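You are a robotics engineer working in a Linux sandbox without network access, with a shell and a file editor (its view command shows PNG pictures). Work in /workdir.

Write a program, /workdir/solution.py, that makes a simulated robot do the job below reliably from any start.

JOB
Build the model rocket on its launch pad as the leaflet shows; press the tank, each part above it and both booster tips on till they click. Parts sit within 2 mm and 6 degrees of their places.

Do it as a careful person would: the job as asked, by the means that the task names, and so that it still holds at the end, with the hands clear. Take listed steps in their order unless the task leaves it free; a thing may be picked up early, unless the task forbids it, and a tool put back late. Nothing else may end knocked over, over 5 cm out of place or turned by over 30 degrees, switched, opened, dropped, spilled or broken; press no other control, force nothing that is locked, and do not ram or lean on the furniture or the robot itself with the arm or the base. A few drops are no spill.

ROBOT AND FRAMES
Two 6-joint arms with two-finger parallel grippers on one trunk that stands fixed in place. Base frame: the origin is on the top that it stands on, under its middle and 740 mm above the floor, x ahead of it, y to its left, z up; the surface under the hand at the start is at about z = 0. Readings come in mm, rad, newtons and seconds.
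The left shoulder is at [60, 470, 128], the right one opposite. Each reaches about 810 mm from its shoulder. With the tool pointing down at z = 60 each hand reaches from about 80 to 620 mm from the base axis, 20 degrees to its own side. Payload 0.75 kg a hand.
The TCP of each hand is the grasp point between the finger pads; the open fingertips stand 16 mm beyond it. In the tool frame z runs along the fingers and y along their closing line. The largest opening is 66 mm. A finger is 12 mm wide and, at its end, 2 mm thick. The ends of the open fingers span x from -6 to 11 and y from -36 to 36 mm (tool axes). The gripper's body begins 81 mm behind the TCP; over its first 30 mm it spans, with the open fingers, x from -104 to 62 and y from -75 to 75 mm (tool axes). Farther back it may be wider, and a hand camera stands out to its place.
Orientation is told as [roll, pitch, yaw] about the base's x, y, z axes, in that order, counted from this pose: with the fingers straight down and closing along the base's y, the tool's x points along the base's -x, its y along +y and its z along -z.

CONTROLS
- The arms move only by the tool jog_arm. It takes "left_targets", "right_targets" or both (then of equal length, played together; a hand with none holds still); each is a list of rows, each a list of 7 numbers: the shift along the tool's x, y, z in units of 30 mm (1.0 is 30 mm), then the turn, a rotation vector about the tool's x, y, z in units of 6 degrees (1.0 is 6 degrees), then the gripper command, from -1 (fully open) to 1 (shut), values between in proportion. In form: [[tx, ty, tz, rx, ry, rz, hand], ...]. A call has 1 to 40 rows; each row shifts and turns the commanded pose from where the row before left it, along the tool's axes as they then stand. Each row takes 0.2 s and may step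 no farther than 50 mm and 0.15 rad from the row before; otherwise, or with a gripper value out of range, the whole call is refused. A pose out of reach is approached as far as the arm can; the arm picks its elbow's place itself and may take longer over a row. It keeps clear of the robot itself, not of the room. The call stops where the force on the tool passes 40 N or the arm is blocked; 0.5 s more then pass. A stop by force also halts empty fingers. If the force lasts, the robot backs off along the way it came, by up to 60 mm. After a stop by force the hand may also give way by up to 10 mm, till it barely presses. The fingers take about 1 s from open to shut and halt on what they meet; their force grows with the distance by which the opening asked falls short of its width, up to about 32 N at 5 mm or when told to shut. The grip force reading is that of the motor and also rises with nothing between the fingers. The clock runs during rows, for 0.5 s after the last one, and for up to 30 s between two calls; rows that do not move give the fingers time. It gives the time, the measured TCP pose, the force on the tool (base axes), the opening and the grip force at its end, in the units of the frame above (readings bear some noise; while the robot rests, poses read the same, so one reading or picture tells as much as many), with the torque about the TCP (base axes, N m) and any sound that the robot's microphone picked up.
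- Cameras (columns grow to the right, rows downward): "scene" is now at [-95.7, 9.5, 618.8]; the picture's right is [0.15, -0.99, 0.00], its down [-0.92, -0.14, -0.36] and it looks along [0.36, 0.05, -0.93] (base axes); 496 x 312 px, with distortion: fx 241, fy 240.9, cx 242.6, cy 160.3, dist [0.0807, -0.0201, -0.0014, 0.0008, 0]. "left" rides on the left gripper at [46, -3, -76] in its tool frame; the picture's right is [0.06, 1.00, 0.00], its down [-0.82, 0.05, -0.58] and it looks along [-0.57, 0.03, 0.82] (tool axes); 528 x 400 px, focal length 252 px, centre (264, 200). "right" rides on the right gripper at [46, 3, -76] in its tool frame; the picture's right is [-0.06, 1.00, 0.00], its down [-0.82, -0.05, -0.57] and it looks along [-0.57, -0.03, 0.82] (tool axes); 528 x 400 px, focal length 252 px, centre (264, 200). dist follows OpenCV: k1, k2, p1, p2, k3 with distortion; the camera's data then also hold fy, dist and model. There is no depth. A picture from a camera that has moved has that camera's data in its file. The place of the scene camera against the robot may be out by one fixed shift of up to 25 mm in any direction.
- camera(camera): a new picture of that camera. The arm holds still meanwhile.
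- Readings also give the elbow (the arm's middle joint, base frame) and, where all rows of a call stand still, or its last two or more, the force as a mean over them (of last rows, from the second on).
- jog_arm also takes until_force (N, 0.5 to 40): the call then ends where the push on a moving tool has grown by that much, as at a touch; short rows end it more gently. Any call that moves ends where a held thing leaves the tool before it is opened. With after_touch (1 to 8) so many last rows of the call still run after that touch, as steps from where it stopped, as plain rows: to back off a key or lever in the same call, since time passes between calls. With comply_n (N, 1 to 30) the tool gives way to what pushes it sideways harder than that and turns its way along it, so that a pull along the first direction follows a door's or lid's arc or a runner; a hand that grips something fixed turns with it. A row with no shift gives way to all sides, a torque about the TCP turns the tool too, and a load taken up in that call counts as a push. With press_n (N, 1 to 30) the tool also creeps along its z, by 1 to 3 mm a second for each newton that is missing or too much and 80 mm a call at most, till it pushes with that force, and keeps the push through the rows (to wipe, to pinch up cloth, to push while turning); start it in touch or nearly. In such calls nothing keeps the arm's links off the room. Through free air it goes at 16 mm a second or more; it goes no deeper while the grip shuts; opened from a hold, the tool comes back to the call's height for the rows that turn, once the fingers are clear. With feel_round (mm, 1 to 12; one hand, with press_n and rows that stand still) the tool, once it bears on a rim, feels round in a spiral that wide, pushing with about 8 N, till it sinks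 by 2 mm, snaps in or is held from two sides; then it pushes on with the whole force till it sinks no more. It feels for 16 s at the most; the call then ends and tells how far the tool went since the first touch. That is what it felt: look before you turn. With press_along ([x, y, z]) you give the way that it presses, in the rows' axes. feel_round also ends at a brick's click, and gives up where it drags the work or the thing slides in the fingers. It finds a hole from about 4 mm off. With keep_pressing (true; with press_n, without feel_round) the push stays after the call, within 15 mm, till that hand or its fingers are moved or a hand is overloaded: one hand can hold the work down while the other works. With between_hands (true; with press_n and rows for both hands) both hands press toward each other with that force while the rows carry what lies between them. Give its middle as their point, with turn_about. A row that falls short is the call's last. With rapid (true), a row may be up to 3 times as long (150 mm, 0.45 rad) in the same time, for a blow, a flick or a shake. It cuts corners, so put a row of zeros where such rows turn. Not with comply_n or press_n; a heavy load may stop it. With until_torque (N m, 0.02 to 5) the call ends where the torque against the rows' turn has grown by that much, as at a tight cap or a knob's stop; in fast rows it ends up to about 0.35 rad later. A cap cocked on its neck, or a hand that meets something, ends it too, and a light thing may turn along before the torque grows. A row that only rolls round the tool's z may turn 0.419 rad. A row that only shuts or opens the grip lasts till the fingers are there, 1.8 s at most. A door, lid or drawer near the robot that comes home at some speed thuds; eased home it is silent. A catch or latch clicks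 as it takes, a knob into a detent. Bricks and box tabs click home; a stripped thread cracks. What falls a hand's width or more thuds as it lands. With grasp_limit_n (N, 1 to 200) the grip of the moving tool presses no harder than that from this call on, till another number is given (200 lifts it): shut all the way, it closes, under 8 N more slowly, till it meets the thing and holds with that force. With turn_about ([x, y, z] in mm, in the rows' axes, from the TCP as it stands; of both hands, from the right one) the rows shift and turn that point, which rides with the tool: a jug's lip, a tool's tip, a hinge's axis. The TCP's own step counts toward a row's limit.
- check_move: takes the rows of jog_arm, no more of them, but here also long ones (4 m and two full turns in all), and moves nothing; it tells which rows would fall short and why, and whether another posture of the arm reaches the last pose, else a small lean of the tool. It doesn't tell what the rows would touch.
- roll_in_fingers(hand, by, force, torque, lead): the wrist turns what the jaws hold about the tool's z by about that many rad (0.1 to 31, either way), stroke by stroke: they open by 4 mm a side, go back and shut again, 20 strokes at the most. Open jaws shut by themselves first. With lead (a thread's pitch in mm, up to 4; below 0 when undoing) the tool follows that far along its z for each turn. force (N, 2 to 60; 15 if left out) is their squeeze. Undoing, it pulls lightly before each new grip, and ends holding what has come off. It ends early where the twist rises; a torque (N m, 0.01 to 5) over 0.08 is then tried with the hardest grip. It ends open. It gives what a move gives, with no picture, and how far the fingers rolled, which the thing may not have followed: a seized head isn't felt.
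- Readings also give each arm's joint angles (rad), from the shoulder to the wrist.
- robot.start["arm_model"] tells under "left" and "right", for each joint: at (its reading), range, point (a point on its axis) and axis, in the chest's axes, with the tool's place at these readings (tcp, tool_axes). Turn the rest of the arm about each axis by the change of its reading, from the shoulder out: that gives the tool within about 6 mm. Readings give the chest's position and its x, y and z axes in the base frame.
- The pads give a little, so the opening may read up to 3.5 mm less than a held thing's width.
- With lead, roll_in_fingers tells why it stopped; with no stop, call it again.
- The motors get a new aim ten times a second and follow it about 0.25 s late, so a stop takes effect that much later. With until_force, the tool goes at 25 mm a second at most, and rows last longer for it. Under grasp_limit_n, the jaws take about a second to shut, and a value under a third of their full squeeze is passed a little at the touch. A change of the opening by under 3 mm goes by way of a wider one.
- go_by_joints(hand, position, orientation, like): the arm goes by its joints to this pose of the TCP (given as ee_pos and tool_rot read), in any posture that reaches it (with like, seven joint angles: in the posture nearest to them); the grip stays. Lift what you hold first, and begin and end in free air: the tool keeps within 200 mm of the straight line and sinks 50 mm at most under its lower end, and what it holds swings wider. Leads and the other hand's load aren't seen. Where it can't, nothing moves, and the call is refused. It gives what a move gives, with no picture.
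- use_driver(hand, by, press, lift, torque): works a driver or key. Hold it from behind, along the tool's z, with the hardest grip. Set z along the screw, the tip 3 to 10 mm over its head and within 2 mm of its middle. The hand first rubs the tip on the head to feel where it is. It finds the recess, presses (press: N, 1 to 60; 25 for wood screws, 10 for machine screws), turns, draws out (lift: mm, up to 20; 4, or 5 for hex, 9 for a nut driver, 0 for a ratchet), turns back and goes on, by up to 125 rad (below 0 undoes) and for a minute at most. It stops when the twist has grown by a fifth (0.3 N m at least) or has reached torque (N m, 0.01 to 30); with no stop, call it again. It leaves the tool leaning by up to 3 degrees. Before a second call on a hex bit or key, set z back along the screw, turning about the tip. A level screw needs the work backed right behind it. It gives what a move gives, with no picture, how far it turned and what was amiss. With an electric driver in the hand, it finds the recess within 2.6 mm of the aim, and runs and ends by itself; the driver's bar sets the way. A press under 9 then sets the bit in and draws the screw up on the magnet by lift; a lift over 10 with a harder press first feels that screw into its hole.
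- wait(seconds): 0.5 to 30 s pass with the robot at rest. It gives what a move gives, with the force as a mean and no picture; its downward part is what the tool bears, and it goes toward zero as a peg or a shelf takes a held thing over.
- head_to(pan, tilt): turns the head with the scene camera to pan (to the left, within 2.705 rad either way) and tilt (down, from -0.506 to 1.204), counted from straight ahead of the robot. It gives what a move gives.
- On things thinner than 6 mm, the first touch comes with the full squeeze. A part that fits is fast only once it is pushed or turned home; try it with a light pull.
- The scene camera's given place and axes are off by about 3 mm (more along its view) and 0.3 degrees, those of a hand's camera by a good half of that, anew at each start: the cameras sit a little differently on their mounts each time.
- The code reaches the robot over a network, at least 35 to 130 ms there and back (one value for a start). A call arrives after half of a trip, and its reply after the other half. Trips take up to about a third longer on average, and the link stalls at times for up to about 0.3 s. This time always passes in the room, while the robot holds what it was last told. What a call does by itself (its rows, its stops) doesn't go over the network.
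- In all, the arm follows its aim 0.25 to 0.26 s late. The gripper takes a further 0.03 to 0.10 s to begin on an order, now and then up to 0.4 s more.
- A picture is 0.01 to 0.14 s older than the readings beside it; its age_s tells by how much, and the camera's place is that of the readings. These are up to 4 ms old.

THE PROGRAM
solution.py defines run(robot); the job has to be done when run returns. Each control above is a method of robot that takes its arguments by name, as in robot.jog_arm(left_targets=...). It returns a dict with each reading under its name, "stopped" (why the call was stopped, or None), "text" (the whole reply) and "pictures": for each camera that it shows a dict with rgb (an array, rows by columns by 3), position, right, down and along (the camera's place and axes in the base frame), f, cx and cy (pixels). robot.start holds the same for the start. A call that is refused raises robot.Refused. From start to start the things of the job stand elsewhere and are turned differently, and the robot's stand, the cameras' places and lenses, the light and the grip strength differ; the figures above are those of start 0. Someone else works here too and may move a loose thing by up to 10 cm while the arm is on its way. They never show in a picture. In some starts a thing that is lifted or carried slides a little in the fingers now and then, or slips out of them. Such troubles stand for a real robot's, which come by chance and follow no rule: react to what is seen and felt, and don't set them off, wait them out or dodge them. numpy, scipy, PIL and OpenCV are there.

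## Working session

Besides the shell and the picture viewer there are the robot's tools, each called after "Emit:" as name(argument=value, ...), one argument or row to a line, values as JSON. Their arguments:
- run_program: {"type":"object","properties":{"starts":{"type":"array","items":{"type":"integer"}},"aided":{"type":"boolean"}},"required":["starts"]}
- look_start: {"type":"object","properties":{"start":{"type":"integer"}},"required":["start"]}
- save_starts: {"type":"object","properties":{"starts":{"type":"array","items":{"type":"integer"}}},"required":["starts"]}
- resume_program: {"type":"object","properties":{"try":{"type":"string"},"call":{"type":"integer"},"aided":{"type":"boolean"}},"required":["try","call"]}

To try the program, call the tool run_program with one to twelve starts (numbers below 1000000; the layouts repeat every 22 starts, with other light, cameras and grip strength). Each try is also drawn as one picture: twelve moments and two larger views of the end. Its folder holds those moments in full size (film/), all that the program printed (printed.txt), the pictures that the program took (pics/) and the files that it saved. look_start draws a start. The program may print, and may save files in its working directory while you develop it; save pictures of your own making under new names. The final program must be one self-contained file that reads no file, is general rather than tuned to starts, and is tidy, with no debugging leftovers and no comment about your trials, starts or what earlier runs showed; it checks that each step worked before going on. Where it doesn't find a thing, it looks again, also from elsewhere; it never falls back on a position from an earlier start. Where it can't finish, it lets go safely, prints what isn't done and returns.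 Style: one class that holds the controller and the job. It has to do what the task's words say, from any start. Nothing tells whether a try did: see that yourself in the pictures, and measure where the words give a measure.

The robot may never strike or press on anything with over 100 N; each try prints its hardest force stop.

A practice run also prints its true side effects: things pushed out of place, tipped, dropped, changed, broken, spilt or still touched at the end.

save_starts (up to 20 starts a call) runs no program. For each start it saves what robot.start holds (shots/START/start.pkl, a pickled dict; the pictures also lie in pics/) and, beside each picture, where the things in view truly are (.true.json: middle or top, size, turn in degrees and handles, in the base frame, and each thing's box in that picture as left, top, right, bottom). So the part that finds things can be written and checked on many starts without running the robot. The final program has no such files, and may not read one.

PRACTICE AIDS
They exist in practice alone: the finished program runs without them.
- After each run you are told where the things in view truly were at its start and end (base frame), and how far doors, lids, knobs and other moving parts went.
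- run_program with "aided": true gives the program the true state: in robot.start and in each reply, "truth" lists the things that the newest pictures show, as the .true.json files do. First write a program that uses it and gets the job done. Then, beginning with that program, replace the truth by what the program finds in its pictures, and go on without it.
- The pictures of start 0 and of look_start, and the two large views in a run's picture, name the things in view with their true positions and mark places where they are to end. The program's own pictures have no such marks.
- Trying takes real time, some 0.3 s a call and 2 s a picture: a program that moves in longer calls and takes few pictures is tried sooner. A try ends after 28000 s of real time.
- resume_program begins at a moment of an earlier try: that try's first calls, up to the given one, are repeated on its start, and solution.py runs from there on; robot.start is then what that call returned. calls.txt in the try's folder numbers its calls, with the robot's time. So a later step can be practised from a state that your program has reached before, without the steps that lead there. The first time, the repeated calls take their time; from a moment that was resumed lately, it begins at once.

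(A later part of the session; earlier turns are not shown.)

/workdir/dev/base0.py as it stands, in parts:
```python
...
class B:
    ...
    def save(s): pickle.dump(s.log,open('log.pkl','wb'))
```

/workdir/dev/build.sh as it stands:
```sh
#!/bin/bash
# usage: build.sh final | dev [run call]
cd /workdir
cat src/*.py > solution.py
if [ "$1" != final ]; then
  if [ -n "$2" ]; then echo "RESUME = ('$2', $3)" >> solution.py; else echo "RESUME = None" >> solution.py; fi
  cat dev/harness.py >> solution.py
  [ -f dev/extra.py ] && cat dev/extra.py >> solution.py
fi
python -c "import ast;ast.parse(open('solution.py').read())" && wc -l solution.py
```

```bash
cd /workdir; grep -nE "^\[(5[3-9][0-9]) " runs/037_start155/trace.txt | cut -c1-190 | tail -62; sed -n 225,240p runs/037_start155/trace.txt | cut -c1-170; ls runs/037_start155/pics | grep png | tr '\n' ' '; cat src/f_tables.py | head -80
```

```text
383:[530 t587]   ins tip 6 [-0.6 -0.   5.9] [0.  0.2 0. ] [0.8, 3.4, 5.5]
384:[531 t588]   ins tip 10 [-1.4 -1.7  5.1] [-0.4  0.6  0. ] [-0.5, -1.4, 6.3]
385:[532 t589] ! jog_arm None ['heard: snap']
386:[532 t589]   ins tip 14 [-1.9 -3.8  0.7] [-1.4  0.8 -0. ] [0.7, -0.4, 7.0]
387:[534 t591]   ins tip 0 [-2.5 -4.3  1. ] [-1.5  1.  -0.1] [-1.1, -6.0, -3.4]
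388:[534 t591]  click tip True 1.0
389:[536 t593]   settle 1.5 1 [-0.9  1.   0.7] bias [-0. -2.  4. -2. -1. -1.]
390:[537 t593]   clings tip False w 40.8 rise 12.7 0.85/40/1.00 0.43/21/0.98 [-0.6  0.5  1. ] [-2.2  1.4 11.3]
391:[540 t596] ==== step 9 tip cpu 33
392:[543 t601] plan tip left cost 0.8 at [  7. 199.   0.] lean 10  0.3s
393:[546 t606]   locate l tip True [  9.7 197.1  14.9] tilt 0 az -0 yaw -0 moved 3.8 inn [ 3.1 -2.4 -0.6  0.   0.  -0.1] 0.76/35/1.00 best 0.76 0.1s
394:[550 t610]   locate l tip True [  9.7 196.8  14.9] tilt 0 az -0 yaw -0 moved 0.2 inn [ 0.1 -0.2 -0.6 -0.  -0.   0. ] 0.80/38/1.00 best 0.80 0.1s
395:[551 t611]   settle 2.5 1 [-0.7 -1.4  1.4] bias [ 0.  0.  3.  0. -1. -0.]
396:[552 t612]   settle 1.5 1 [-0.  -0.4 -0.2] bias [ 1.  1.  2. -1.  2. -1.]
397:[553 t612]   locate l tip True [  9.7 196.6  14.8] tilt 0 az -0 yaw -0 moved 0.2 inn [ 0.3  0.2 -0.8  0.1 -0.1 -0.4] 0.78/37/1.00 best 0.78 0.1s
398:[554 t613]   settle 1.5 1 [ 0.4 -0.2  1.2] bias [-2.  4.  0.  3.  3. -7.]
399:[560 t620]   grip tip True w 25.4 hold [0.8 0.  2. ] axis [-10.5   0.3] chg [ 0.7 -0.1  1. ] [-0.   0.2  0. ] 0.86/24/1.00 0.87/24/1.00
400:[560 t620]   locate l pad True [158.5  15.   73.8] tilt 0 az -0 yaw -92 moved 0.5 inn [ 0.6 -0.2  2.1 -0.1 -0.   0.3] 0.76/475/0.96 best 0.76 0.2s
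401:[562 t623]   settle 1.5 1 [ 1.  -0.2  0.9] bias [-1.  1.  1. -0.  0. -0.]
402:[563 t623]   grip tip True w 25.4 hold [0.9 0.1 1.9] axis [-10.5   0.1] chg [ 0.1  0.1 -0.1] [-0.2  0.   0.2] 0.88/25/1.00 0.89/25/1.00
403:[563 t623]   locate l pad True [158.5  15.   73.8] tilt 0 az -0 yaw -92 moved 0.0 inn [-0.2  0.1 -0.1  0.1 -0.  -0.3] 0.77/440/0.99 best 0.77 0.1s
404:[563 t623]  enter tip [0. 0. 0.]
405:[564 t624]   settle 1.5 1 [ 0.8 -0.9  0.2] bias [-1. -1.  3. -2.  0. -0.]
406:[567 t627]   settle 0.8 3 [ 0.6 -0.4  0.4] bias [-1. -1.  3. -2. -0. -0.]
407:[568 t628]   ins tip 0 [ 0.1 -0.8 10. ] [-0.4 -0.1  0. ] [0.9, -3.3, 2.5]
408:[569 t629]   ins tip 0 [-1.5  1.   8.7] [0.2 0.4 0.1] [-1.1, 1.6, 1.3]
409:[570 t630]   ins tip 0 [-0.3 -0.1  7.9] [-0.  0.  0.] [-0.8, 0.1, 4.0]
410:[571 t631]   ins tip 0 [-0.  -0.4  7.6] [-0.1 -0.1 -0.1] [-0.9, -0.5, 4.8]
411:[572 t632]   ins tip 6 [ 0.1 -0.3  6.7] [ 0.  -0.1 -0.1] [1.4, -3.9, 3.3]
412:[573 t633]   ins tip 10 [-0.2  1.3  5. ] [ 0.3  0.  -0.1] [1.7, -2.4, 4.4]
413:[574 t634]   ins tip 14 [-0.3  3.   3.9] [ 0.8  0.1 -0.1] [1.6, 0.3, 6.7]
414:[575 t635]   ins tip 18 [-0.6  3.7  3.4] [ 1.   0.2 -0.1] [0.5, -1.4, 12.4]
415:[576 t636]   ins tip 23 [-1.   4.1  3.1] [1.2 0.2 0.1] [-0.6, 2.3, 13.5]
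416:[577 t637]   ins tip 28 [-1.1  4.3  3. ] [1.1 0.3 0. ] [-0.5, 3.1, 18.5]
417:[578 t638]   ins tip 33 [-1.7  4.4  2.9] [1.2 0.5 0.1] [-0.5, 2.9, 23.7]
418:[579 t638]   ins tip 0 [-1.8  4.2  3.4] [1.2 0.5 0.1] [1.7, -0.8, 0.8]
419:[579 t638]  click tip False 3.4
420:[580 t638]   grip tip True w 25.4 hold [0.9 0.  1.9] axis [-10.4   0.1] chg [-0. -0.  0.] [-0.  -0.1  0. ] 0.87/25/1.00 0.88/25/1.00
421:[580 t638]   ins tip 0 [-1.8  4.2  3.4] [1.1 0.4 0.1] [1.7, -0.8, 0.8]
422:[582 t641]   settle 1.2 1 [-0.1 -0.7  1.2] bias [-0. -0.  2.  0.  3. -0.]
423:[584 t643]   ins tip 6 [0.2 1.2 4.3] [ 0.2 -0.2 -0.3] [0.4, 1.9, 2.2]
424:[585 t644]   ins tip 10 [0.1 1.7 3.8] [ 0.3 -0.2 -0.3] [1.6, -3.8, 7.7]
425:[586 t645] ! jog_arm None ['heard: snap']
426:[586 t645]   ins tip 14 [0.  3.2 1.8] [ 0.8 -0.2 -0.2] [1.0, -1.6, 8.6]
427:[588 t647]   ins tip 0 [-0.3  2.8  1.5] [ 0.7 -0.2 -0.2] [0.1, -0.3, -1.2]
428:[588 t647]  click tip True 1.5
429:[590 t649]   settle 1.5 1 [ 0.1  1.3 -0.6] bias [-0. -1.  2.  0. -2. -0.]
430:[591 t649]   clings tip False w 41.5 rise 11.9 0.74/36/1.00 0.47/22/1.00 [-0.7 -1.   1.1] [-0.8 -1.3 11.1]
431:[594 t652] ==== step 10 adapter cpu 35
432:[597 t656] plan adapter right cost 0.2 at [  25. -291.    0.] lean 0  0.1s
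[339 t400]  enter booster [0. 0. 0.]
[342 t403]   settle 0.8 3 [ 0.1  0.1 -0.7] bias [-0. -1.  3.  0. -2. -2.]
[343 t404]   ins booster 0 [ 0.1 -0.5 72.2] [-0.2  0.1  0.3] [2.9, -11.1, 1.8]
[344 t405]   ins booster 0 [ 0.7  0.4 70.2] [-0.1 -0.1 -0. ] [1.7, -6.7, 1.6]
[345 t406]   ins booster 0 [ 0.5  0.9 67.7] [ 0.2 -0.1 -0. ] [0.2, -0.3, 2.7]
[346 t407]   ins booster 0 [-0.4  0.  65.5] [-0.  0. -0.] [2.2, -1.6, 3.5]
[347 t408]   ins booster 0 [-0.6  0.3 59.9] [-0.  0. -0.] [0.6, -1.1, 3.4]
[350 t412]   ins booster 0 [ 0.6 -1.5  5.3] [-0.4 -0.1  0.1] [0.5, -0.9, -0.3]
[350 t412]  slide booster True 5.3
[355 t417]   locate l pad True [158.4  14.6  71.6] tilt 0 az -0 yaw -92 moved 0.4 inn [ 0.6 -0.  -0.6  0.2 -0.1 -0.2] 0.79/601/0.99 best 0.79 0.2s
[355 t417]   locate l booster True [159.   55.   78.3] tilt 0 az -0 yaw -17 moved 0.6 inn [-0.5 -0.3  0.4 -0.  -0.   0. ] 0.78/111/0.93 best 0.78 0.1s
[355 t417]  inspect booster [-0.4 -0.2  0.4 -0.  -0.  -0. ]
[355 t417] ==== step 8 tip cpu 23
[358 t422] plan tip left cost 0.8 at [251. 130.   0.] lean 0  1.1s
[361 t427]   locate l tip True [251.9 127.4  15. ] tilt 0 az 0 yaw -0 moved 2.9 inn [ 0.6 -2.9  0.2 -0.   0.  -0. ] 0.80/38/1.00 best 0.80 0.1s
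[365 t430]   locate l tip True [251.7 127.8  15. ] tilt 0 az -0 yaw 0 moved 0.5 inn [-0.1  0.7  0.5 -0.  -0.   0. ] 0.87/39/1.00 best 0.87 0.1s
000_left.png 000_right.png 000_scene.png 009_scene.png 013_right.png 016_right.png 020_right.png 026_right.png 031_right.png 034_right.png 043_right.png 046_right.png 065_right.png 069_scene.png 072_left.png 076_left.png 080_left.png 086_left.png 090_left.png 094_left.png 098_left.png 109_left.png 112_left.png 128_left.png 132_scene.png 135_left.png 139_left.png 143_left.png 151_left.png 154_left.png 169_left.png 173_scene.png 176_left.png 180_left.png 183_left.png 193_left.png 196_left.png 216_left.png 219_scene.png 222_left.png 226_left.png 229_left.png 239_left.png 242_left.png 257_left.png 261_scene.png 264_right.png 268_right.png 271_right.png 279_right.png 282_right.png 301_right.png 308_scene.png 311_right.png 315_right.png 318_right.png 326_right.png 329_right.png 348_right.png 351_scene.png 354_left.png 358_left.png 361_left.png 368_left.png 376_left.png 393_left.png 396_scene.png 399_left.png 403_left.png 406_left.png 413_left.png 416_left.png 433_left.png 437_left.png 453_left.png 457_left.png 472_left.png 476_left.png 491_left.png 495_left.png 510_left.png 514_left.png 527_left.png 530_left.png 545_scene.png 548_right.png 552_right.png 555_right.png 562_right.png 565_right.png 581_right.png 587_scene.png 590_left.png 594_left.png 597_left.png 604_left.png 607_left.png 625_left.png 636_left.png 642_scene.png 645_right.png 649_right.png 652_scene.png 655_right.png 659_right.png 662_right.png 669_right.png 672_right.png 688_right.png 694_scene.png 697_right.png 701_right.png 704_right.png 712_right.png 715_right.png 727_right.png 734_scene.png 737_right.png 741_right.png 744_right.png 751_right.png 754_right.png 769_right.png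 # --------------------------------------------------------------------------------- clearance

PINCH = np.array([5.0, 0.0, 8.0])        # where the pads hold a part, in the tool frame
LEEWAY = 14                              # how much wider than a part the fingers open to let it go
BODY_BALLS = np.array([(0, 54, -93, 24), (0, -54, -93, 24), (0, 25, -96, 28), (0, -25, -96, 28), (46, 8, -82, 18),
                       (46, -8, -82, 18), (-50, 0, -109, 16), (-88, 0, -114, 20), (0, 0, -110, 42),
                       (0, 0, -141, 37), (0, 0, -170, 35), (0, 0, -200, 35)], float)
FOREARM_RADIUS = 35


def hand_balls(opening):
    """The gripper as balls (x, y, z, radius) in the tool frame."""
    points = []
    for side in (1, -1):
        end, middle, *root = finger_corners(opening, side)
        points += [*np.linspace(end + 1.5 * UP, middle, 8), *np.linspace(*root, 3)]
    points = np.array(points)
    points = np.vstack([*points, *(points[:, :2] + points[:, 2:]) / 2])
    return np.vstack([np.c_[points, np.zeros(len(points))], BODY_BALLS])


def table_distance(balls):
    """The least height of some balls; bare points, as the fingertips, may go down to the table."""
    return (balls[:, 2] - balls[:, 3] + 8 * (balls[:, 3] == 0)).min()


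def placed(frame, balls):
    return np.c_[apply(frame, balls[:, :3]), balls[:, 3]]


def beyond(*excesses):
    """The distance of points from a solid, given how far they lie outside each of its bounds."""
    return np.linalg.norm(np.maximum(excesses, 0), axis=0) + np.minimum(np.max(excesses, 0), 0)


def robot_distance(balls, shoulders):
    """The least distance of some balls from the camera's mast and head and the bases of the arms."""
    x, y, z, radii = balls.T
    distances = [np.hypot(0.93 * (x - 13 + 0.35 * np.maximum(z - 70, 0)), y) - 20,
                 beyond(np.hypot(x, y) - 55, z - 56), np.linalg.norm([x + 120, y, z - 631], axis=0) - 74]
    for shoulder in shoulders:
        ahead, aside = x - shoulder[0], y - shoulder[1]
        for radius, top in ((114, 89), (59, 136), (45, 175)):
            distances.append(beyond(np.hypot(ahead, aside) - radius, z - top))
        distances.append(beyond(np.abs(ahead + 123) - 72, np.abs(aside) - 66, z - 98))
    return (np.min(distances, 0) - radii).min()


def shape_distance(shape, frame, balls):
    """The least distance between a shape and some balls; far ones count as 50 mm."""
    local = apply(inverse(frame), balls[:, :3])
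    near = np.linalg.norm(local - shape.middle, axis=1) - balls[:, 3] < shape.radius + 50
    if not near.any():
        return 50.0
    return min(((local[near] @ solid[:, :3].T + solid[:, 3]).max(1) - balls[near, 3]).min() for solid in shape.solids)


# ----------------------------------------------------------------------------------- the job

def describe(width, hold, turns, symmetry, base, seats, entry, clicks):
    """How a part is gripped and where it goes.

    width: across the fingers; hold: the point to pinch; turns: the hand's turns about the part
    (degrees) with their costs; symmetry: in how many turns it looks the same; base: what it goes
    on; seats: its frames on the pad; entry: how far above its seat it first meets the base;
    clicks: whether it is pressed on.
    """
    return Record(width=width, hold=hold, turns=turns, symmetry=symmetry, base=base, seats=seats, entry=entry,
                  clicks=clicks, leans=dict.fromkeys((0, 10, -10, 20, -20, 30, -30, 40, 50, 60), 0), pinch=PINCH,
                  landings=[0])


def describe_fallen(kind, tilts, steady, hinge=(1, 0, 0), **changes):
    """How a part that has fallen over may lie, and how it is then gripped to stand it up.

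    tilts: its rests, as turns about the hinge; steady: from what tilt it drops back onto its
    foot (degrees). Failing that, it is first laid down in a handier way.
    """
    part = Record(**vars(PARTS[kind]) | dict(turns={0: 0}, symmetry=1 if kind == "fin" else ROUND) | changes)
    part.kind, part.leans, part.landings = kind, {}, [*range(0, steady + 1, 5), 90]
```

```bash
cd /workdir; sed -n 80,190p src/f_tables.py; python -c "
from PIL import Image
ims=[Image.open(f'runs/037_start155/pics/{n}.png') for n in ('416_left','433_left','453_left','581_right')]
W=Image.new('RGB',(528*3,400*3))
for i,im in enumerate(ims): W.paste(im.resize((792,600),Image.LANCZOS),((i%2)*792,(i//2)*600))
W.save('/tmp/a.png')"
```

```text
    part.kind, part.leans, part.landings = kind, {}, [*range(0, steady + 1, 5), 90]
    part.rests = [resting(SHAPES[kind], rot(np.multiply(hinge, tilt * DEG))) for tilt in tilts]
    for lean, side in product((*range(35, 65, 5), *range(70, 141, 10)), (1, -1)):
        rest = landing(part, SHAPES[kind], inverse(grasp_frame(part, min(part.turns), side * (lean + 1))))
        part.leans[side * lean] = max(lean - 40, 0) / 8 + 4 * is_fallen(rest)
    return part


def grasp_frame(part, turn, lean):
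    """The tool in the part's frame; a positive lean brings the camera's side down."""
    turned = rot(UP * turn * DEG) @ rot((0, -lean * DEG, 0)) @ TOOL_DOWN
    return pose(turned, part.hold) @ shift(-np.array(part.pinch))


def is_fallen(frame):
    return frame[2, 2] < 0.5


def resting(shape, turn):
    """The frame of a shape that is turned like this and set on the table, its middle over the origin."""
    return pose(turn, (*-turn[:2] @ shape.middle, -(shape.corners @ turn[2]).min()))


def landing(part, shape, grip):
    """How a held part is to meet the table: as near to upright as leaves room for the hand."""
    hinge = -grip[1, :3] * np.sign(grip[0, 2])
    for tilt in part.landings:
        rest = resting(shape, rot(hinge * tilt * DEG))
        tool = rest @ inverse(grip)
        if tool[2, 2] < -0.55 and table_distance(placed(tool, hand_balls(part.width + LEEWAY))) > 6:
            break
    return rest


ROUND = 24
PARTS = {
    "tail": describe(52, (0, 0, 38), {0: 0, 90: 0, 20: 1, 70: 1, 110: 1, 160: 1}, 2, "pad", [upright(z=16)], 19, False),
    "fin": describe(5, (24, 0, 30), {0: 0, 180: 3}, 1, "tail",
                    [upright(yaw=yaw * DEG) @ shift((16.95, 0, 22)) for yaw in (45, 135, 225, 315)], 54, False),
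    "tank": describe(52, (0, 0, 34), {90: 0, 60: 2, 120: 2, 30: 4, 150: 4}, 2, "tail", [upright(z=76)], 11.8, True),
    "booster": describe(27, (0, 0, 79), {0: 0}, ROUND, "tank", [upright(x, 0, 29.8) for x in (RING, -RING)], 70, False),
    "tip": describe(27, (0, 0, 11), {0: 0}, ROUND, "booster", [upright(x, 0, 117.8) for x in (RING, -RING)], 8.3, True),
    "adapter": describe(52, (0, 0, 11.5), {0: 0}, ROUND, "tank", [upright(z=134)], 9, True),
    "upper stage": describe(38, (0, 0, 20), {0: 0}, ROUND, "adapter", [upright(z=156)], 9, True),
    "nose": describe(38, (0, 0, 12.5), {0: 0}, ROUND, "upper stage", [upright(z=196)], 9, True),
}
PARTS["fin"].leans |= {-10: 2, -20: 1.5, -30: 1.5}       # these hide the foot of its bar from the camera
FALLEN = [
    describe_fallen("tail", (90, 180), 20),
    describe_fallen("fin", (90, -90), 0, width=50, hold=(25, 0, 12), pinch=(5.5, 0, 14.5), turns={90: 0, 270: 0}),
    describe_fallen("fin", (-90,), 10, (0, 1, 0), hold=(26, 0, 24), turns={0: 0, 180: 0}),
    describe_fallen("fin", (137,), 40, (0, 1, 0), width=10, hold=(3, 0, 24), turns={0: 0, 180: 0}),
    describe_fallen("tank", (90, 180), 20, hold=(0, 0, 40)),
    describe_fallen("booster", (87,), 0),
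    describe_fallen("tip", (104,), 25),
    describe_fallen("adapter", (120, 137, 180), 45, hold=(0, 0, 7)),
    describe_fallen("upper stage", (90, 180), 20),
    describe_fallen("nose", (102,), 20),
]
ROUND_KINDS = [kind for kind, each in PARTS.items() if each.symmetry == ROUND]
SCENE_SLOTS = slice(36, 39)              # the filter holds 18 errors of each arm, then this camera's shift
TABLE_AREA = (-130, 520, -480, 480)
SCENE_ORDER = ("leaflet", "pad", "tank", "rack", "tail", "stand", "booster", "booster",
               "upper stage", "nose", "adapter", "tip", "tip")
SCENE_TURNS = {"leaflet": range(-48, 49, 4), "tank": range(0, 180, 12), "stand": range(0, 180, 12),
               "rack": range(0, 360, 8), "fin": range(0, 360, 15)}
SWEEP = [(x, y) for y in (0, 180, -180, 340, -340) for x in (290, 90)]
FREE_SPOTS = [upright(x, y) for x in range(90, 391, 50) for y in range(-270, 271, 45)]
ASIDES = [np.zeros(3)] * 2 + [rot(UP * turn * DEG) @ (1.8, 0, 0) for turn in (0, 180, 90, 270)]
CARRYING_HEIGHT = 110                    # clears the tallest loose part, wherever it has been put
REGRIP_COST = 8
ATTEMPTS = 20


def all_rests(thing):
    return [resting(thing.shape, np.eye(3))] + [rest for way in FALLEN if way.kind == thing.kind for rest in way.rests]


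def handling(thing):
    """The description of a part that suits the way in which it rests."""
    if not is_fallen(thing.frame):
        return PARTS[thing.kind]
    return max((way for way in FALLEN if way.kind == thing.kind),
               key=lambda way: max(rest[2, :3] @ thing.frame[2, :3] for rest in way.rests))


def turned_frames(count):
    return [upright(yaw=2 * np.pi * index / count) for index in range(count)]


def slack(thing, frame):
    """How far a part that has fallen may be from this rest, as a covariance about its origin."""
    lever = carried_to(-frame[:3, :3] @ thing.shape.middle)
    roll = np.r_[0, 0, 0, frame[:3, 2]] * {"tail": 0.5, "tank": 0.15}.get(thing.kind, 0)
    return (lever @ variances(0, 0, 2.5, 0.06, 0.06, 0.05) @ lever.T + np.outer(roll, roll)) * is_fallen(frame)


def middle_of(thing):
    return apply(thing.frame, thing.shape.middle)


def top_of(thing):
    return apply(thing.frame, thing.shape.corners)[:, 2].max()


def heading(tool):
    return np.arctan2(-tool[0, 1], tool[1, 1])
```

View /tmp/a.png

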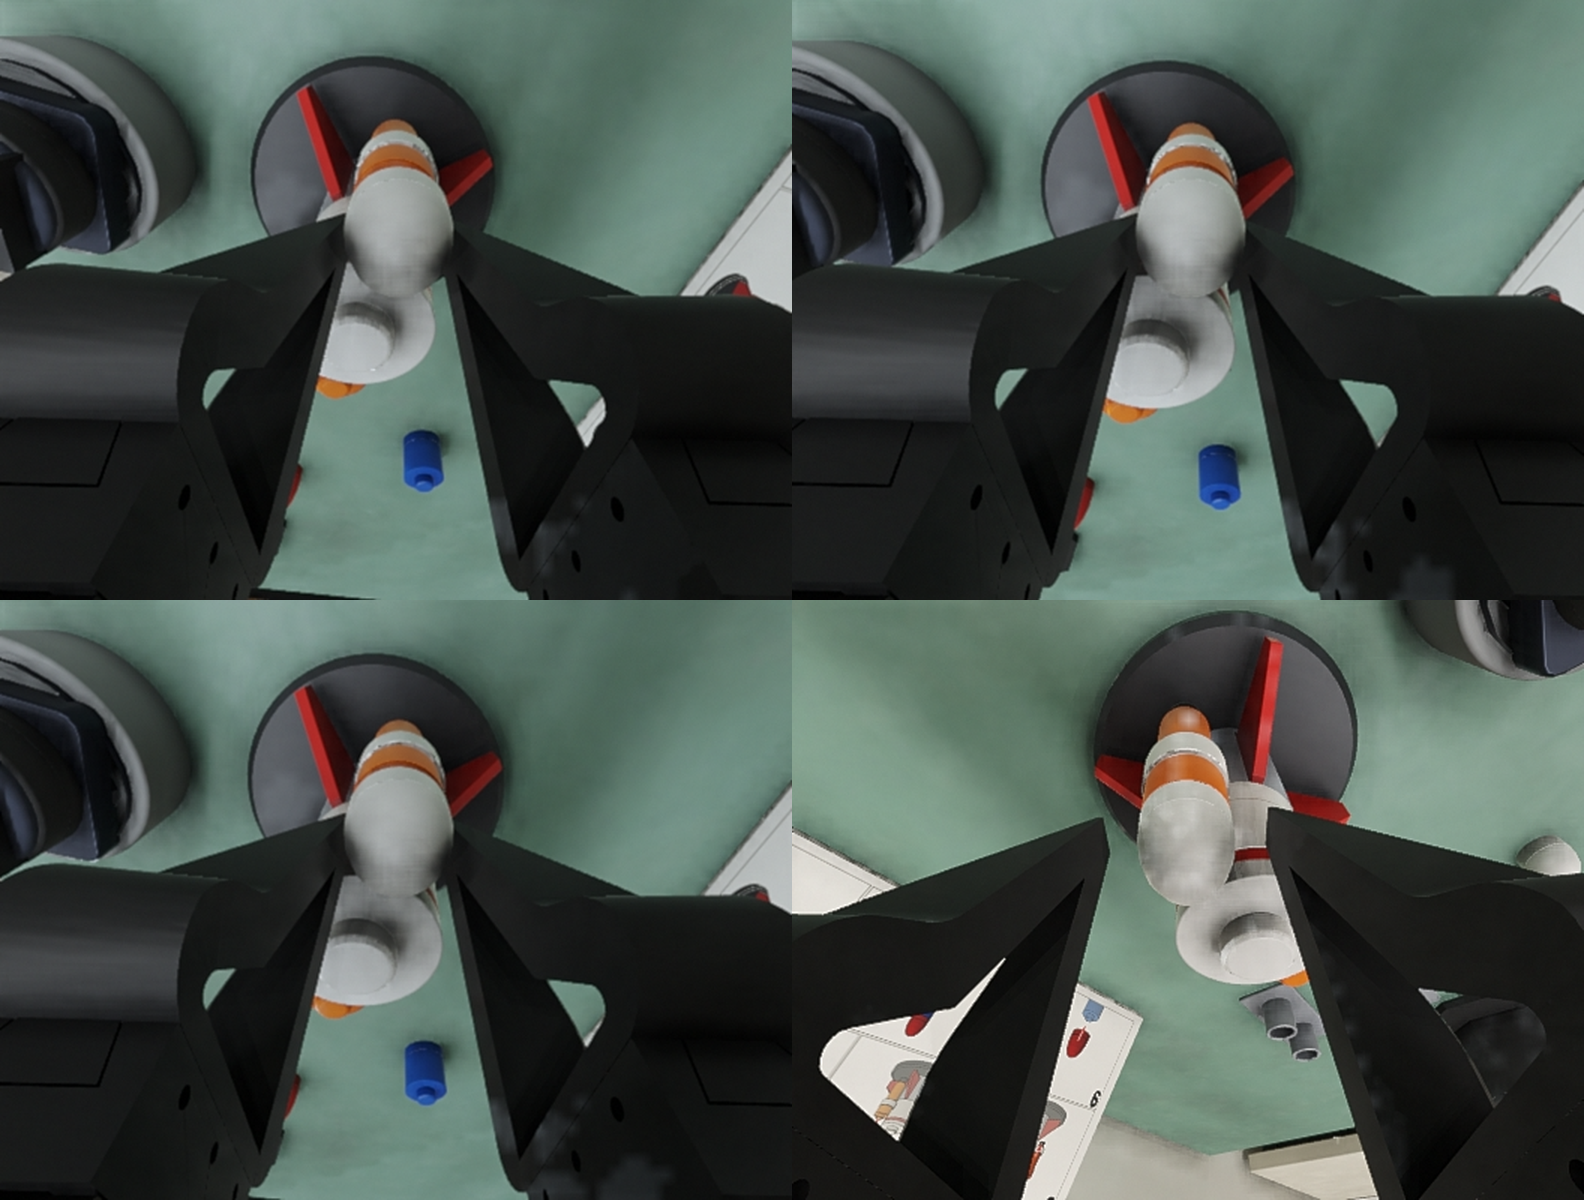

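```bash
cd /workdir; cp -r src old/src_037; bash dev/build.sh final; grep -c "^class " solution.py; awk 'length>120' solution.py | wc -l; grep -nE "open\(|pickle|truth|import " solution.py; python -m pyflakes solution.py 2>&1 | head; cat src/a_geometry.py src/e_kinematics.py src/g_class2.py
```

```text
1838 solution.py
1
0
7:from itertools import product
8:from types import SimpleNamespace as Record
10:import cv2
11:import numpy as np
12:from scipy.optimize import linear_sum_assignment
13:from scipy.spatial import ConvexHull
14:from scipy.spatial.transform import Rotation
python3.13: No module named pyflakes
"""Builds the model rocket on its launch pad with two arms and their cameras.

Colour templates find the parts roughly, and edge fits of their models locate them exactly. One
Kalman filter holds the places of all things together with the errors of both arms, so every
picture also calibrates the arm that took it. Lengths are in mm and angles in rad.
"""
from itertools import product
from types import SimpleNamespace as Record

import cv2
import numpy as np
from scipy.optimize import linear_sum_assignment
from scipy.spatial import ConvexHull
from scipy.spatial.transform import Rotation

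# ---------------------------------------------------------------------------------- geometry

DEG = np.pi / 180
UP = np.array([0.0, 0.0, 1.0])
TOOL_DOWN = np.diag([-1.0, 1.0, -1.0])


def rot(vector):
    return cv2.Rodrigues(np.asarray(vector, float))[0]


def rotvec(matrix):
    return Rotation.from_matrix(matrix).as_rotvec()


def pose(rotation=np.eye(3), position=(0, 0, 0)):
    result = np.eye(4)
    result[:3, :3], result[:3, 3] = rotation, position
    return result


def shift(vector):
    return pose(position=vector)


def upright(x=0.0, y=0.0, z=0.0, yaw=0.0):
    return pose(rot(UP * yaw), (x, y, z))


def inverse(frame):
    return pose(frame[:3, :3].T, -frame[:3, :3].T @ frame[:3, 3])


def apply(frame, points):
    return np.asarray(points, float) @ frame[:3, :3].T + frame[:3, 3]


def nudge(frame, twist):
    """Shifts a frame by twist[:3] and turns it by twist[3:] about its own origin."""
    return pose(rot(twist[3:]) @ frame[:3, :3], frame[:3, 3] + twist[:3])


def twist_between(start, end):
    return np.r_[end[:3, 3] - start[:3, 3], rotvec(end[:3, :3] @ start[:3, :3].T)]


def yaw_between(start, end):
    turn = end[:3, :3] @ start[:3, :3].T
    return np.arctan2(turn[1, 0], turn[0, 0])


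def carried_to(offset):
    """Matrix that tells a small twist about a point that lies `offset` farther on."""
    result = np.eye(6)
    result[:3, 3:] = np.cross(np.eye(3), offset).T
    return result


def variances(*spreads):
    return np.diag(np.square(spreads))


def length(vector):
    return float(np.linalg.norm(vector))


# -------------------------------------------------------------------------------- kinematics

JOINTS = [0, 1, 3, 4, 5, 6]              # the robot lists seven joints, of which these move
UPPER_ARM_ELEVATION = 1.3748             # with the shoulder joint at zero
JOINT_AXES = np.eye(3)[[2, 1, 1, 0, 1, 0]]
TOOL_AHEAD = rot((0, -np.pi / 2, 0)) @ TOOL_DOWN
SAFE_WRIST_BEND = 0.35
FULL_OPENING = 66.0
JOINT_STIFFNESS = np.array([150, 260, 230, 60, 60, 30])      # N m per rad
TOUCH_FORCE = 10                         # N upward; the joints' friction alone reads less
LARGEST_BIAS = np.array([0.015, 0.013, 0.018, 0.015, 0.02, 0.025])


def read_frame(readings, hand):
    turn = Rotation.from_euler("xyz", readings[f"{hand}_tool_rot"]).as_matrix()
    return pose(turn @ TOOL_DOWN, readings[f"{hand}_ee_pos"])


def jog_rows(frames, opening):
    """The rows of jog_arm that lead from each of these tool frames to the next."""
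    steps = [inverse(start) @ end for start, end in zip(frames, frames[1:])]
    grip = 1 - 2 * opening / FULL_OPENING
    return [np.r_[step[:3, 3] / 30, rotvec(step[:3, :3]) / (6 * DEG), grip].tolist() for step in steps]


def forward(arm, joints):
    """The tool frame, the places of the joints, and the Jacobian about the TCP."""
    upper, fore, hand = arm.lengths
    angles = joints - np.array([0, UPPER_ARM_ELEVATION, np.pi / 2 - UPPER_ARM_ELEVATION, 0, 0, 0])
    turn, place, axes, places = np.eye(3), arm.shoulder, [], []
    for axis, angle, link in zip(JOINT_AXES, angles, (0, upper, fore, 0, 0, hand)):
        axes.append(turn @ axis)
        places.append(place)
        turn = turn @ rot(axis * angle)
        place = place + link * turn[:, 0]
    axes, places = np.array(axes), np.array(places)
    return pose(turn @ TOOL_AHEAD, place), places, np.c_[np.cross(axes, place - places), axes].T


def backward(arm, tool):
    """Joints for a tool frame, and how much reach is left; beyond reach the wrist is drawn in."""
    upper, fore, hand = arm.lengths
    x, y, z = tool[:3, 3] - hand * tool[:3, 2] - arm.shoulder
    farthest = np.sqrt(max((upper + fore - 4) ** 2 - z * z, 1e4))
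    radial = min(np.hypot(x, y), farthest)
    span = np.hypot(radial, z)
    lift = np.arctan2(z, radial) + np.arccos(min((upper ** 2 + span ** 2 - fore ** 2) / (2 * upper * span), 1))
    slope = np.arctan2(z - upper * np.sin(lift), radial - upper * np.cos(lift))
    waist = np.arctan2(y, x)
    wrist = rot((0, slope, 0)) @ rot((0, 0, -waist)) @ tool[:3, :3] @ TOOL_AHEAD.T
    joints = np.array([waist, UPPER_ARM_ELEVATION - lift, np.pi / 2 - slope - UPPER_ARM_ELEVATION + lift,
                       np.arctan2(wrist[1, 0], -wrist[2, 0]), np.arccos(np.clip(wrist[0, 0], -1, 1)),
                       np.arctan2(wrist[0, 1], wrist[0, 2])])
    return joints, farthest - np.hypot(x, y)


def gravity_levers(arm, joints):
    """Per joint, the lever (m) on which the hand's weight turns it forward."""
    tool, _, jacobian = forward(arm, joints)
    return -(jacobian[2] + np.cross(jacobian[3:].T, -110 * tool[:3, 2])[:, 2]) / 1000


def true_tool(arm, joints):
    """Where the tool truly is at these joint readings, and its Jacobian for the arm's errors."""
    levers = gravity_levers(arm, joints)
    offsets, flex, mount = arm.errors.reshape(3, 6)
    tool, _, jacobian = forward(arm, joints + offsets + flex * levers)
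    mounting = np.kron(np.eye(2), tool[:3, :3])
    return tool @ pose(rot(mount[3:]), mount[:3]), np.hstack([jacobian, jacobian * levers, mounting])


def joints_for(arm, tool):
    """The joint readings at which the tool truly is at this frame, and the reach that is left."""
    offsets, flex, mount = arm.errors.reshape(3, 6)
    joints, spare = backward(arm, tool @ inverse(pose(rot(mount[3:]), mount[:3])))
    return joints - offsets - flex * gravity_levers(arm, joints - offsets), spare


def motor_aim(arm, joints, direction):
    """The aim that brings the soft joints here against weight and friction, moving that way,
    and presses the held part straight down with the arm's push."""
    levers = gravity_levers(arm, joints)
    sag = levers * (0, 0.044, 0.030, 0.05, 0.12, 0)
    friction = np.array([0.005, 0.027 * abs(levers[1]), 0.006, 0.002, 0.003, 0.005])
    aim = joints - sag + friction * direction + arm.bias
    if arm.push:
        tool, _, jacobian = forward(arm, joints)
        sinking = -(jacobian.T @ carried_to(tool[:3, :3] @ arm.grip[:3, 3]).T)[:, 2] / 1000
        aim += arm.push * sinking / JOINT_STIFFNESS
    return aim


    # ------------------------------------------------------------------ keeping track of things

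    def add_thing(self, kind, holder=None, place=None):
        """A thing that is yet to be found; a fin has the rack as its holder, and its place there."""
        size = len(self.covariance)
        self.covariance = np.pad(self.covariance, (0, 6))
        self.things.append(Record(kind=kind, shape=SHAPES[kind], part=PARTS.get(kind), slots=slice(size, size + 6),
                                  frame=shift((-1000, 0, 0)), holder=holder, place=place, lost=holder is None,
                                  seen=False, tumbled=False, seat=None, not_at=[]))
        return self.things[-1]

    def looks(self, thing):
        """The shape by which a thing is found."""
        members = [(each.shape, each.place) for each in self.things if each.holder is thing]
        if members:
            return joined([(thing.shape, np.eye(4))] + members)
        return LEAFLET_FOOT if thing.kind == "leaflet" else thing.shape

    def others(self, thing):
        return [each for each in self.things if each is not thing and each.holder is not thing and not each.lost]

    def place_roughly(self, thing, frame, spread, turn, anchor=slice(0, 0), lever=np.zeros((6, 0))):
        """Forgets a thing's place but for this frame, whose error may follow that of an anchor."""
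        thing.frame, thing.lost = frame, False
        self.covariance[thing.slots] = lever @ self.covariance[anchor]
        self.covariance[:, thing.slots] = self.covariance[thing.slots].T.copy()
        self.covariance[thing.slots, thing.slots] = lever @ self.covariance[anchor, anchor] @ lever.T
        self.covariance[thing.slots, thing.slots] += slack(thing, frame)
        self.loosen(thing, (spread, spread, 2.5 if thing.kind == "booster" else 0.4, 0.004, 0.004, turn))
        for each in self.things:
            if each.holder is thing:
                self.place_on(each, thing, each.place)

    def place_on(self, thing, base, place):
        lever = carried_to(base.frame[:3, :3] @ place[:3, 3])
        self.place_roughly(thing, base.frame @ place, 1.5, 0.02, base.slots, lever)

    def loosen(self, thing, spreads):
        self.covariance[thing.slots, thing.slots] += variances(*spreads)

    def relative_jacobian(self, arm, thing):
        """How the filter's errors move a thing as the arm's camera sees it."""
        tool, jacobian = true_tool(arm, arm.joints)
        result = np.zeros((6, len(self.covariance)))
        result[:, arm.slots] = -carried_to(thing.frame[:3, 3] - tool[:3, 3]) @ jacobian
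        result[:, thing.slots] = np.eye(6)
        return result

    def relative_covariance(self, arm, thing):
        jacobian = self.relative_jacobian(arm, thing)
        return jacobian @ self.covariance @ jacobian.T + variances(0.8, 0.8, 0.8, 0.007, 0.007, 0.01)

    def absorb(self, arm, thing, fit):
        """Updates the arms' errors and the things' places with an edge fit."""
        jacobian = self.relative_jacobian(arm, thing)
        lever = carried_to(fit.frame[:3, 3] - apply(fit.frame, thing.shape.middle))
        floor = lever @ variances(0.35, 0.35, 0.5, 0.008, 0.008, 0.008) @ lever.T
        soften = np.linalg.inv(np.eye(6) + fit.information @ floor)
        information = soften @ fit.information
        pull = information @ twist_between(thing.frame, fit.frame) + soften @ fit.pull
        cross = self.covariance @ jacobian.T
        gain = cross @ np.linalg.inv(np.eye(6) + information @ jacobian @ cross)
        change = gain @ pull
        self.covariance -= gain @ information @ cross.T
        self.covariance = (self.covariance + self.covariance.T) / 2
        self.scene_shift = self.scene_shift + change[SCENE_SLOTS]
        for each in self.arms:
            each.errors = each.errors + change[each.slots]
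        for each in self.things:
            each.frame = nudge(each.frame, change[each.slots])
        thing.seen, thing.lost, thing.not_at = True, False, []

    # ------------------------------------------------------------------------- the hand cameras

    def hand_view(self, arm):
        picture = self.call("camera", camera=arm.hand)["pictures"][arm.hand]
        return make_view(picture, self.tool(arm) @ arm.camera)

    def aim_view(self, arm, view, target):
        """Places the view by the newest estimates and lists what may hide the target in it."""
        tool = self.tool(arm)
        view.frame = tool @ arm.camera
        if arm.held:
            arm.held.frame = tool @ arm.grip
        view.blockers = [(fingers_shape(self.width(arm)), tool, 2.0)]
        view.blockers += [(thing.shape, thing.frame, 1.0) for thing in self.others(target)
                          if length(thing.frame[:2, 3] - target.frame[:2, 3]) < 150]

    def locate(self, arm, view, thing, radius=0):
        """Finds a thing in the view, where it was or within a radius; tells whether that worked."""
        self.aim_view(arm, view, thing)
        shape, covariance, fits = self.looks(thing), self.relative_covariance(arm, thing), []
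        if covariance[5, 5] < 0.2 ** 2 or thing.kind in ROUND_KINDS:
            fits.append(best_fit(view, shape, thing.frame, covariance))
        if radius and not any(is_good(view, shape, fit, 0.8 if thing.tumbled else 0.65) for fit in fits):
            wide = covariance + variances(4, 4, 0, 0, 0, 0)
            wide[5], wide[:, 5], wide[5, 5] = 0, 0, 0.12 ** 2
            for start in self.guesses(view, thing, radius):
                fits.append(best_fit(view, shape, start, wide + slack(thing, start)))
                if is_good(view, shape, fits[-1], 0.8):
                    break
        fits = [fit for fit in fits if is_good(view, shape, fit, 0.55)]
        if not fits:
            return False
        best = max(fits, key=lambda fit: fit.score - length(fit.frame[:2, 3] - thing.frame[:2, 3]) / 1500
                   - 0.1 * (thing.seen and not thing.tumbled) * abs(yaw_between(thing.frame, fit.frame)))
        twist = twist_between(thing.frame, best.frame)
        if length(twist[3:]) > 0.3 or twist[:2] @ np.linalg.solve(covariance[:2, :2], twist[:2]) > 14:
            moved = twist_between(best.expected, best.frame) * (1, 1, 0, 0, 0, 1)
            self.place_roughly(thing, nudge(best.expected, moved), 40, 0.5)
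        self.absorb(arm, thing, best)
        return True

    def guesses(self, view, thing, radius):
        """Frames near a thing's last place where the colours suit it, in each way that it may rest."""
        shape, others, (x, y, _) = self.looks(thing), self.others(thing), middle_of(thing)
        masks = without(view, [other for other in others
                               if other.kind not in (thing.kind, "rack", "stand") or other.holder and thing.tumbled])
        masks["black"] = np.maximum(masks["black"], 0.75 * masks["grey"])
        area = (x - radius, x + radius, y - radius, y + radius)
        for rest in all_rests(thing) if thing.tumbled else [thing.frame]:
            turns, frames = turned_frames(24 if thing.kind in SCENE_TURNS or is_fallen(rest) else 1), []
            for score, frame in colour_search(view, masks, shape, [turned @ rest for turned in turns], area):
                centre = apply(frame, shape.middle)
                taken = any(other.kind == thing.kind and length(middle_of(other) - centre) < 22 for other in others)
                if score > 0.3 and not taken and length(centre[:2] - (x, y)) < 1.4 * radius:
                    frames.append(frame)
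            if thing.kind in ("pad", "tail") and not is_fallen(rest):
                yaws = sorted(range(-80, 81, 20), key=abs)
                yield from (frame @ upright(yaw=yaw * DEG) for frame in frames[:1] for yaw in yaws)
            else:
                yield from frames[:8 if is_fallen(rest) else 4]

    def overview(self, arm, thing, distance, yaw):
        """Goes to the least awkward frame from which the camera sees a thing from that far."""
        options = []
        for turn in (0, 0.5, -0.5, 1.2, -1.2):
            for lean in (0, 15, 30, 45, -15):
                axes = rot(UP * (yaw + turn)) @ rot((0, -lean * DEG, 0)) @ TOOL_DOWN
                sight = axes @ rot((0, -25 * DEG, 0)) @ UP
                tool = pose(axes, middle_of(thing) - distance * sight - axes @ arm.camera[:3, 3])
                cost = self.reach_cost(arm, tool, 0) + 2 * abs(turn)
                if cost < np.inf:
                    cost += max(20 - self.clearance(arm, joints_for(arm, tool)[0], arm.opening), 0) ** 2 / 15
                options.append((cost, tool))
        for cost, tool in sorted(options, key=lambda option: option[0])[:8]:
            route = cost < 15 and self.route(arm, tool)
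            if route and route.free:
                self.follow(arm, route.legs)
                return True
        return False

    def find(self, arm, thing, yaw):
        """Looks for a thing from near by, then from higher up and from other sides; a fin first in its rack."""
        for again, (distance, turn) in enumerate(((210, 0), (310, 0), (270, 1.3), (270, -1.3))):
            target = thing.holder or thing
            if self.overview(arm, target, distance, yaw + turn):
                view = self.hand_view(arm)
                if self.locate(arm, view, target, 130):
                    if target is thing or self.locate(arm, view, thing):
                        return
                    if again:
                        target, thing.holder = thing, None
                target.tumbled = target.part is not None
        target.lost = True
        target.not_at.append(middle_of(target)[:2])
        raise RuntimeError(f"the {target.kind} is not to be seen")

    def calibrate(self, arm):
        """Looks at the pad from three sides, which shows the errors of the arm's joints."""
        toward = self.rocket.frame[:2, 3] - arm.shoulder[:2]
        self.loosen(self.rocket, (6, 6, 0, 0, 0, 0))
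        for turn in (0.0, -1.3, 1.3):
            self.find(arm, self.rocket, np.arctan2(toward[1], toward[0]) + turn)
        arm.calibrated = True
        self.park(arm)

    def check_grip(self, arm, view):
        """Measures how the held part sits in the fingers; tells whether it shows there."""
        thing, tool = arm.held, self.tool(arm)
        self.aim_view(arm, view, thing)
        del view.blockers[1:]

        def fit_from(swing, *spreads):
            grip = pose(rot((0, swing, 0)), PINCH) @ shift(-PINCH) @ arm.first_grip
            lever = carried_to(tool[:3, :3] @ (grip[:3, 3] - PINCH)) @ np.kron(np.eye(2), tool[:3, :3])
            return best_fit(view, thing.shape, tool @ grip, lever @ variances(*spreads) @ lever.T)

        firm = fit_from(0, 1.2, 1.8, 1.2, 0.012, 0.02, 0.03)
        swings = (0,) if firm.score > 0.6 else (0, 0.3, -0.3, 0.6, -0.6)
        slid = max((fit_from(swing, 4, 1.8, 6, 0.02, 0.15, 0.05) for swing in swings), key=lambda fit: fit.score)
        fit = slid if slid.score > firm.score + 0.05 else firm
        if fit.score < 0.5 or fit.matched < 12:
            return False
        thing.frame, arm.grip = fit.frame, inverse(tool) @ fit.frame
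        arm.off_centre = np.clip(apply(arm.grip, thing.part.hold)[1], -3, 3)
        if fit is slid:
            arm.first_grip = arm.grip
        return True

    def refit(self, arm, view, member):
        """Fits one mounted part by itself, as it has some play on its seat."""
        self.aim_view(arm, view, self.rocket)
        view.blockers += [(SHAPES[each.kind], self.rocket.frame @ each.frame, 0.3)
                          for each in self.mounted if each is not member]
        shape = SHAPES[member.kind]
        fit = best_fit(view, shape, self.rocket.frame @ member.frame, variances(0.8, 0.8, 0.3, 0.003, 0.003, 0.02))
        if is_good(view, shape, fit, 0.55):
            frame = inverse(self.rocket.frame) @ fit.frame
            member.frame = upright(*frame[:2, 3], member.seat[2, 3], yaw_between(np.eye(4), frame))

    # ------------------------------------------------------------------------- the scene camera

    def scene_view(self):
        """A picture of the scene camera, with all but the table masked out."""
        picture = self.call("camera", camera="scene")["pictures"]["scene"]
        view = make_view(picture, shift(self.scene_shift) @ camera_frame(picture))
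        masks = colour_masks(view)
        table = cv2.erode((masks["table"] > 0.5).astype(np.uint8), np.ones((5, 5)))
        on_table = np.zeros(table.shape, np.float32)
        fill_outline(on_table, cv2.findNonZero(table), 1)
        for mask in masks.values():
            mask *= cv2.dilate(on_table, np.ones((5, 5)))
        return view

    def survey(self):
        """Parks the arms, and finds with the scene camera what is lost or has left its place."""
        for arm in self.arms:
            self.park(arm)
        view = self.scene_view()
        changed = changes(view, self.scene or view)
        vacated = changed & (colour_masks(view)["table"] > 0.5)
        for thing in self.things:
            covered = covered_by(view, [thing])
            if thing.lost or not thing.holder and (vacated & covered).sum() > 0.3 * covered.sum():
                self.seek(view, thing, 1 - 0.4 * ~changed if self.scene else 1)
        self.scene = view

    def seek(self, view, thing, weights):
        """Places a thing where the scene camera shows it, or else where a hand is to look next."""
        shape, last = self.looks(thing), middle_of(thing)[:2]
        rest = upright(yaw=yaw_between(np.eye(4), thing.frame))
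        rests = [upright(yaw=turn * DEG) @ rest for turn in SCENE_TURNS.get(thing.kind, (0,))]
        found = colour_search(view, without(view, self.others(thing), weights), shape, rests, TABLE_AREA)
        if thing.lost:
            frames = [frame for score, frame in found[:3 * len(rests)] if score > 0.15]
            frames += [shift((x, y, 0)) @ rest for x, y in ([] if thing.seat is None else [last]) + SWEEP]
            frames = [frame for frame in frames
                      if all(length(apply(frame, shape.middle)[:2] - place) > 50 for place in thing.not_at)]
        else:
            frames = [frame for score, frame in found[:1]
                      if score > 0.4 and 20 < length(apply(frame, shape.middle)[:2] - last) < 140]
        for frame in frames[:1]:
            sight = frame[:3, 3] - view.frame[:3, 3]
            lever = np.zeros((6, 3))
            lever[:2] = np.c_[np.eye(2), -sight[:2] / sight[2]]
            self.place_roughly(thing, frame, 7, 0.08 if thing.kind in ("rack", "tank") else 0.5, SCENE_SLOTS, lever)
```

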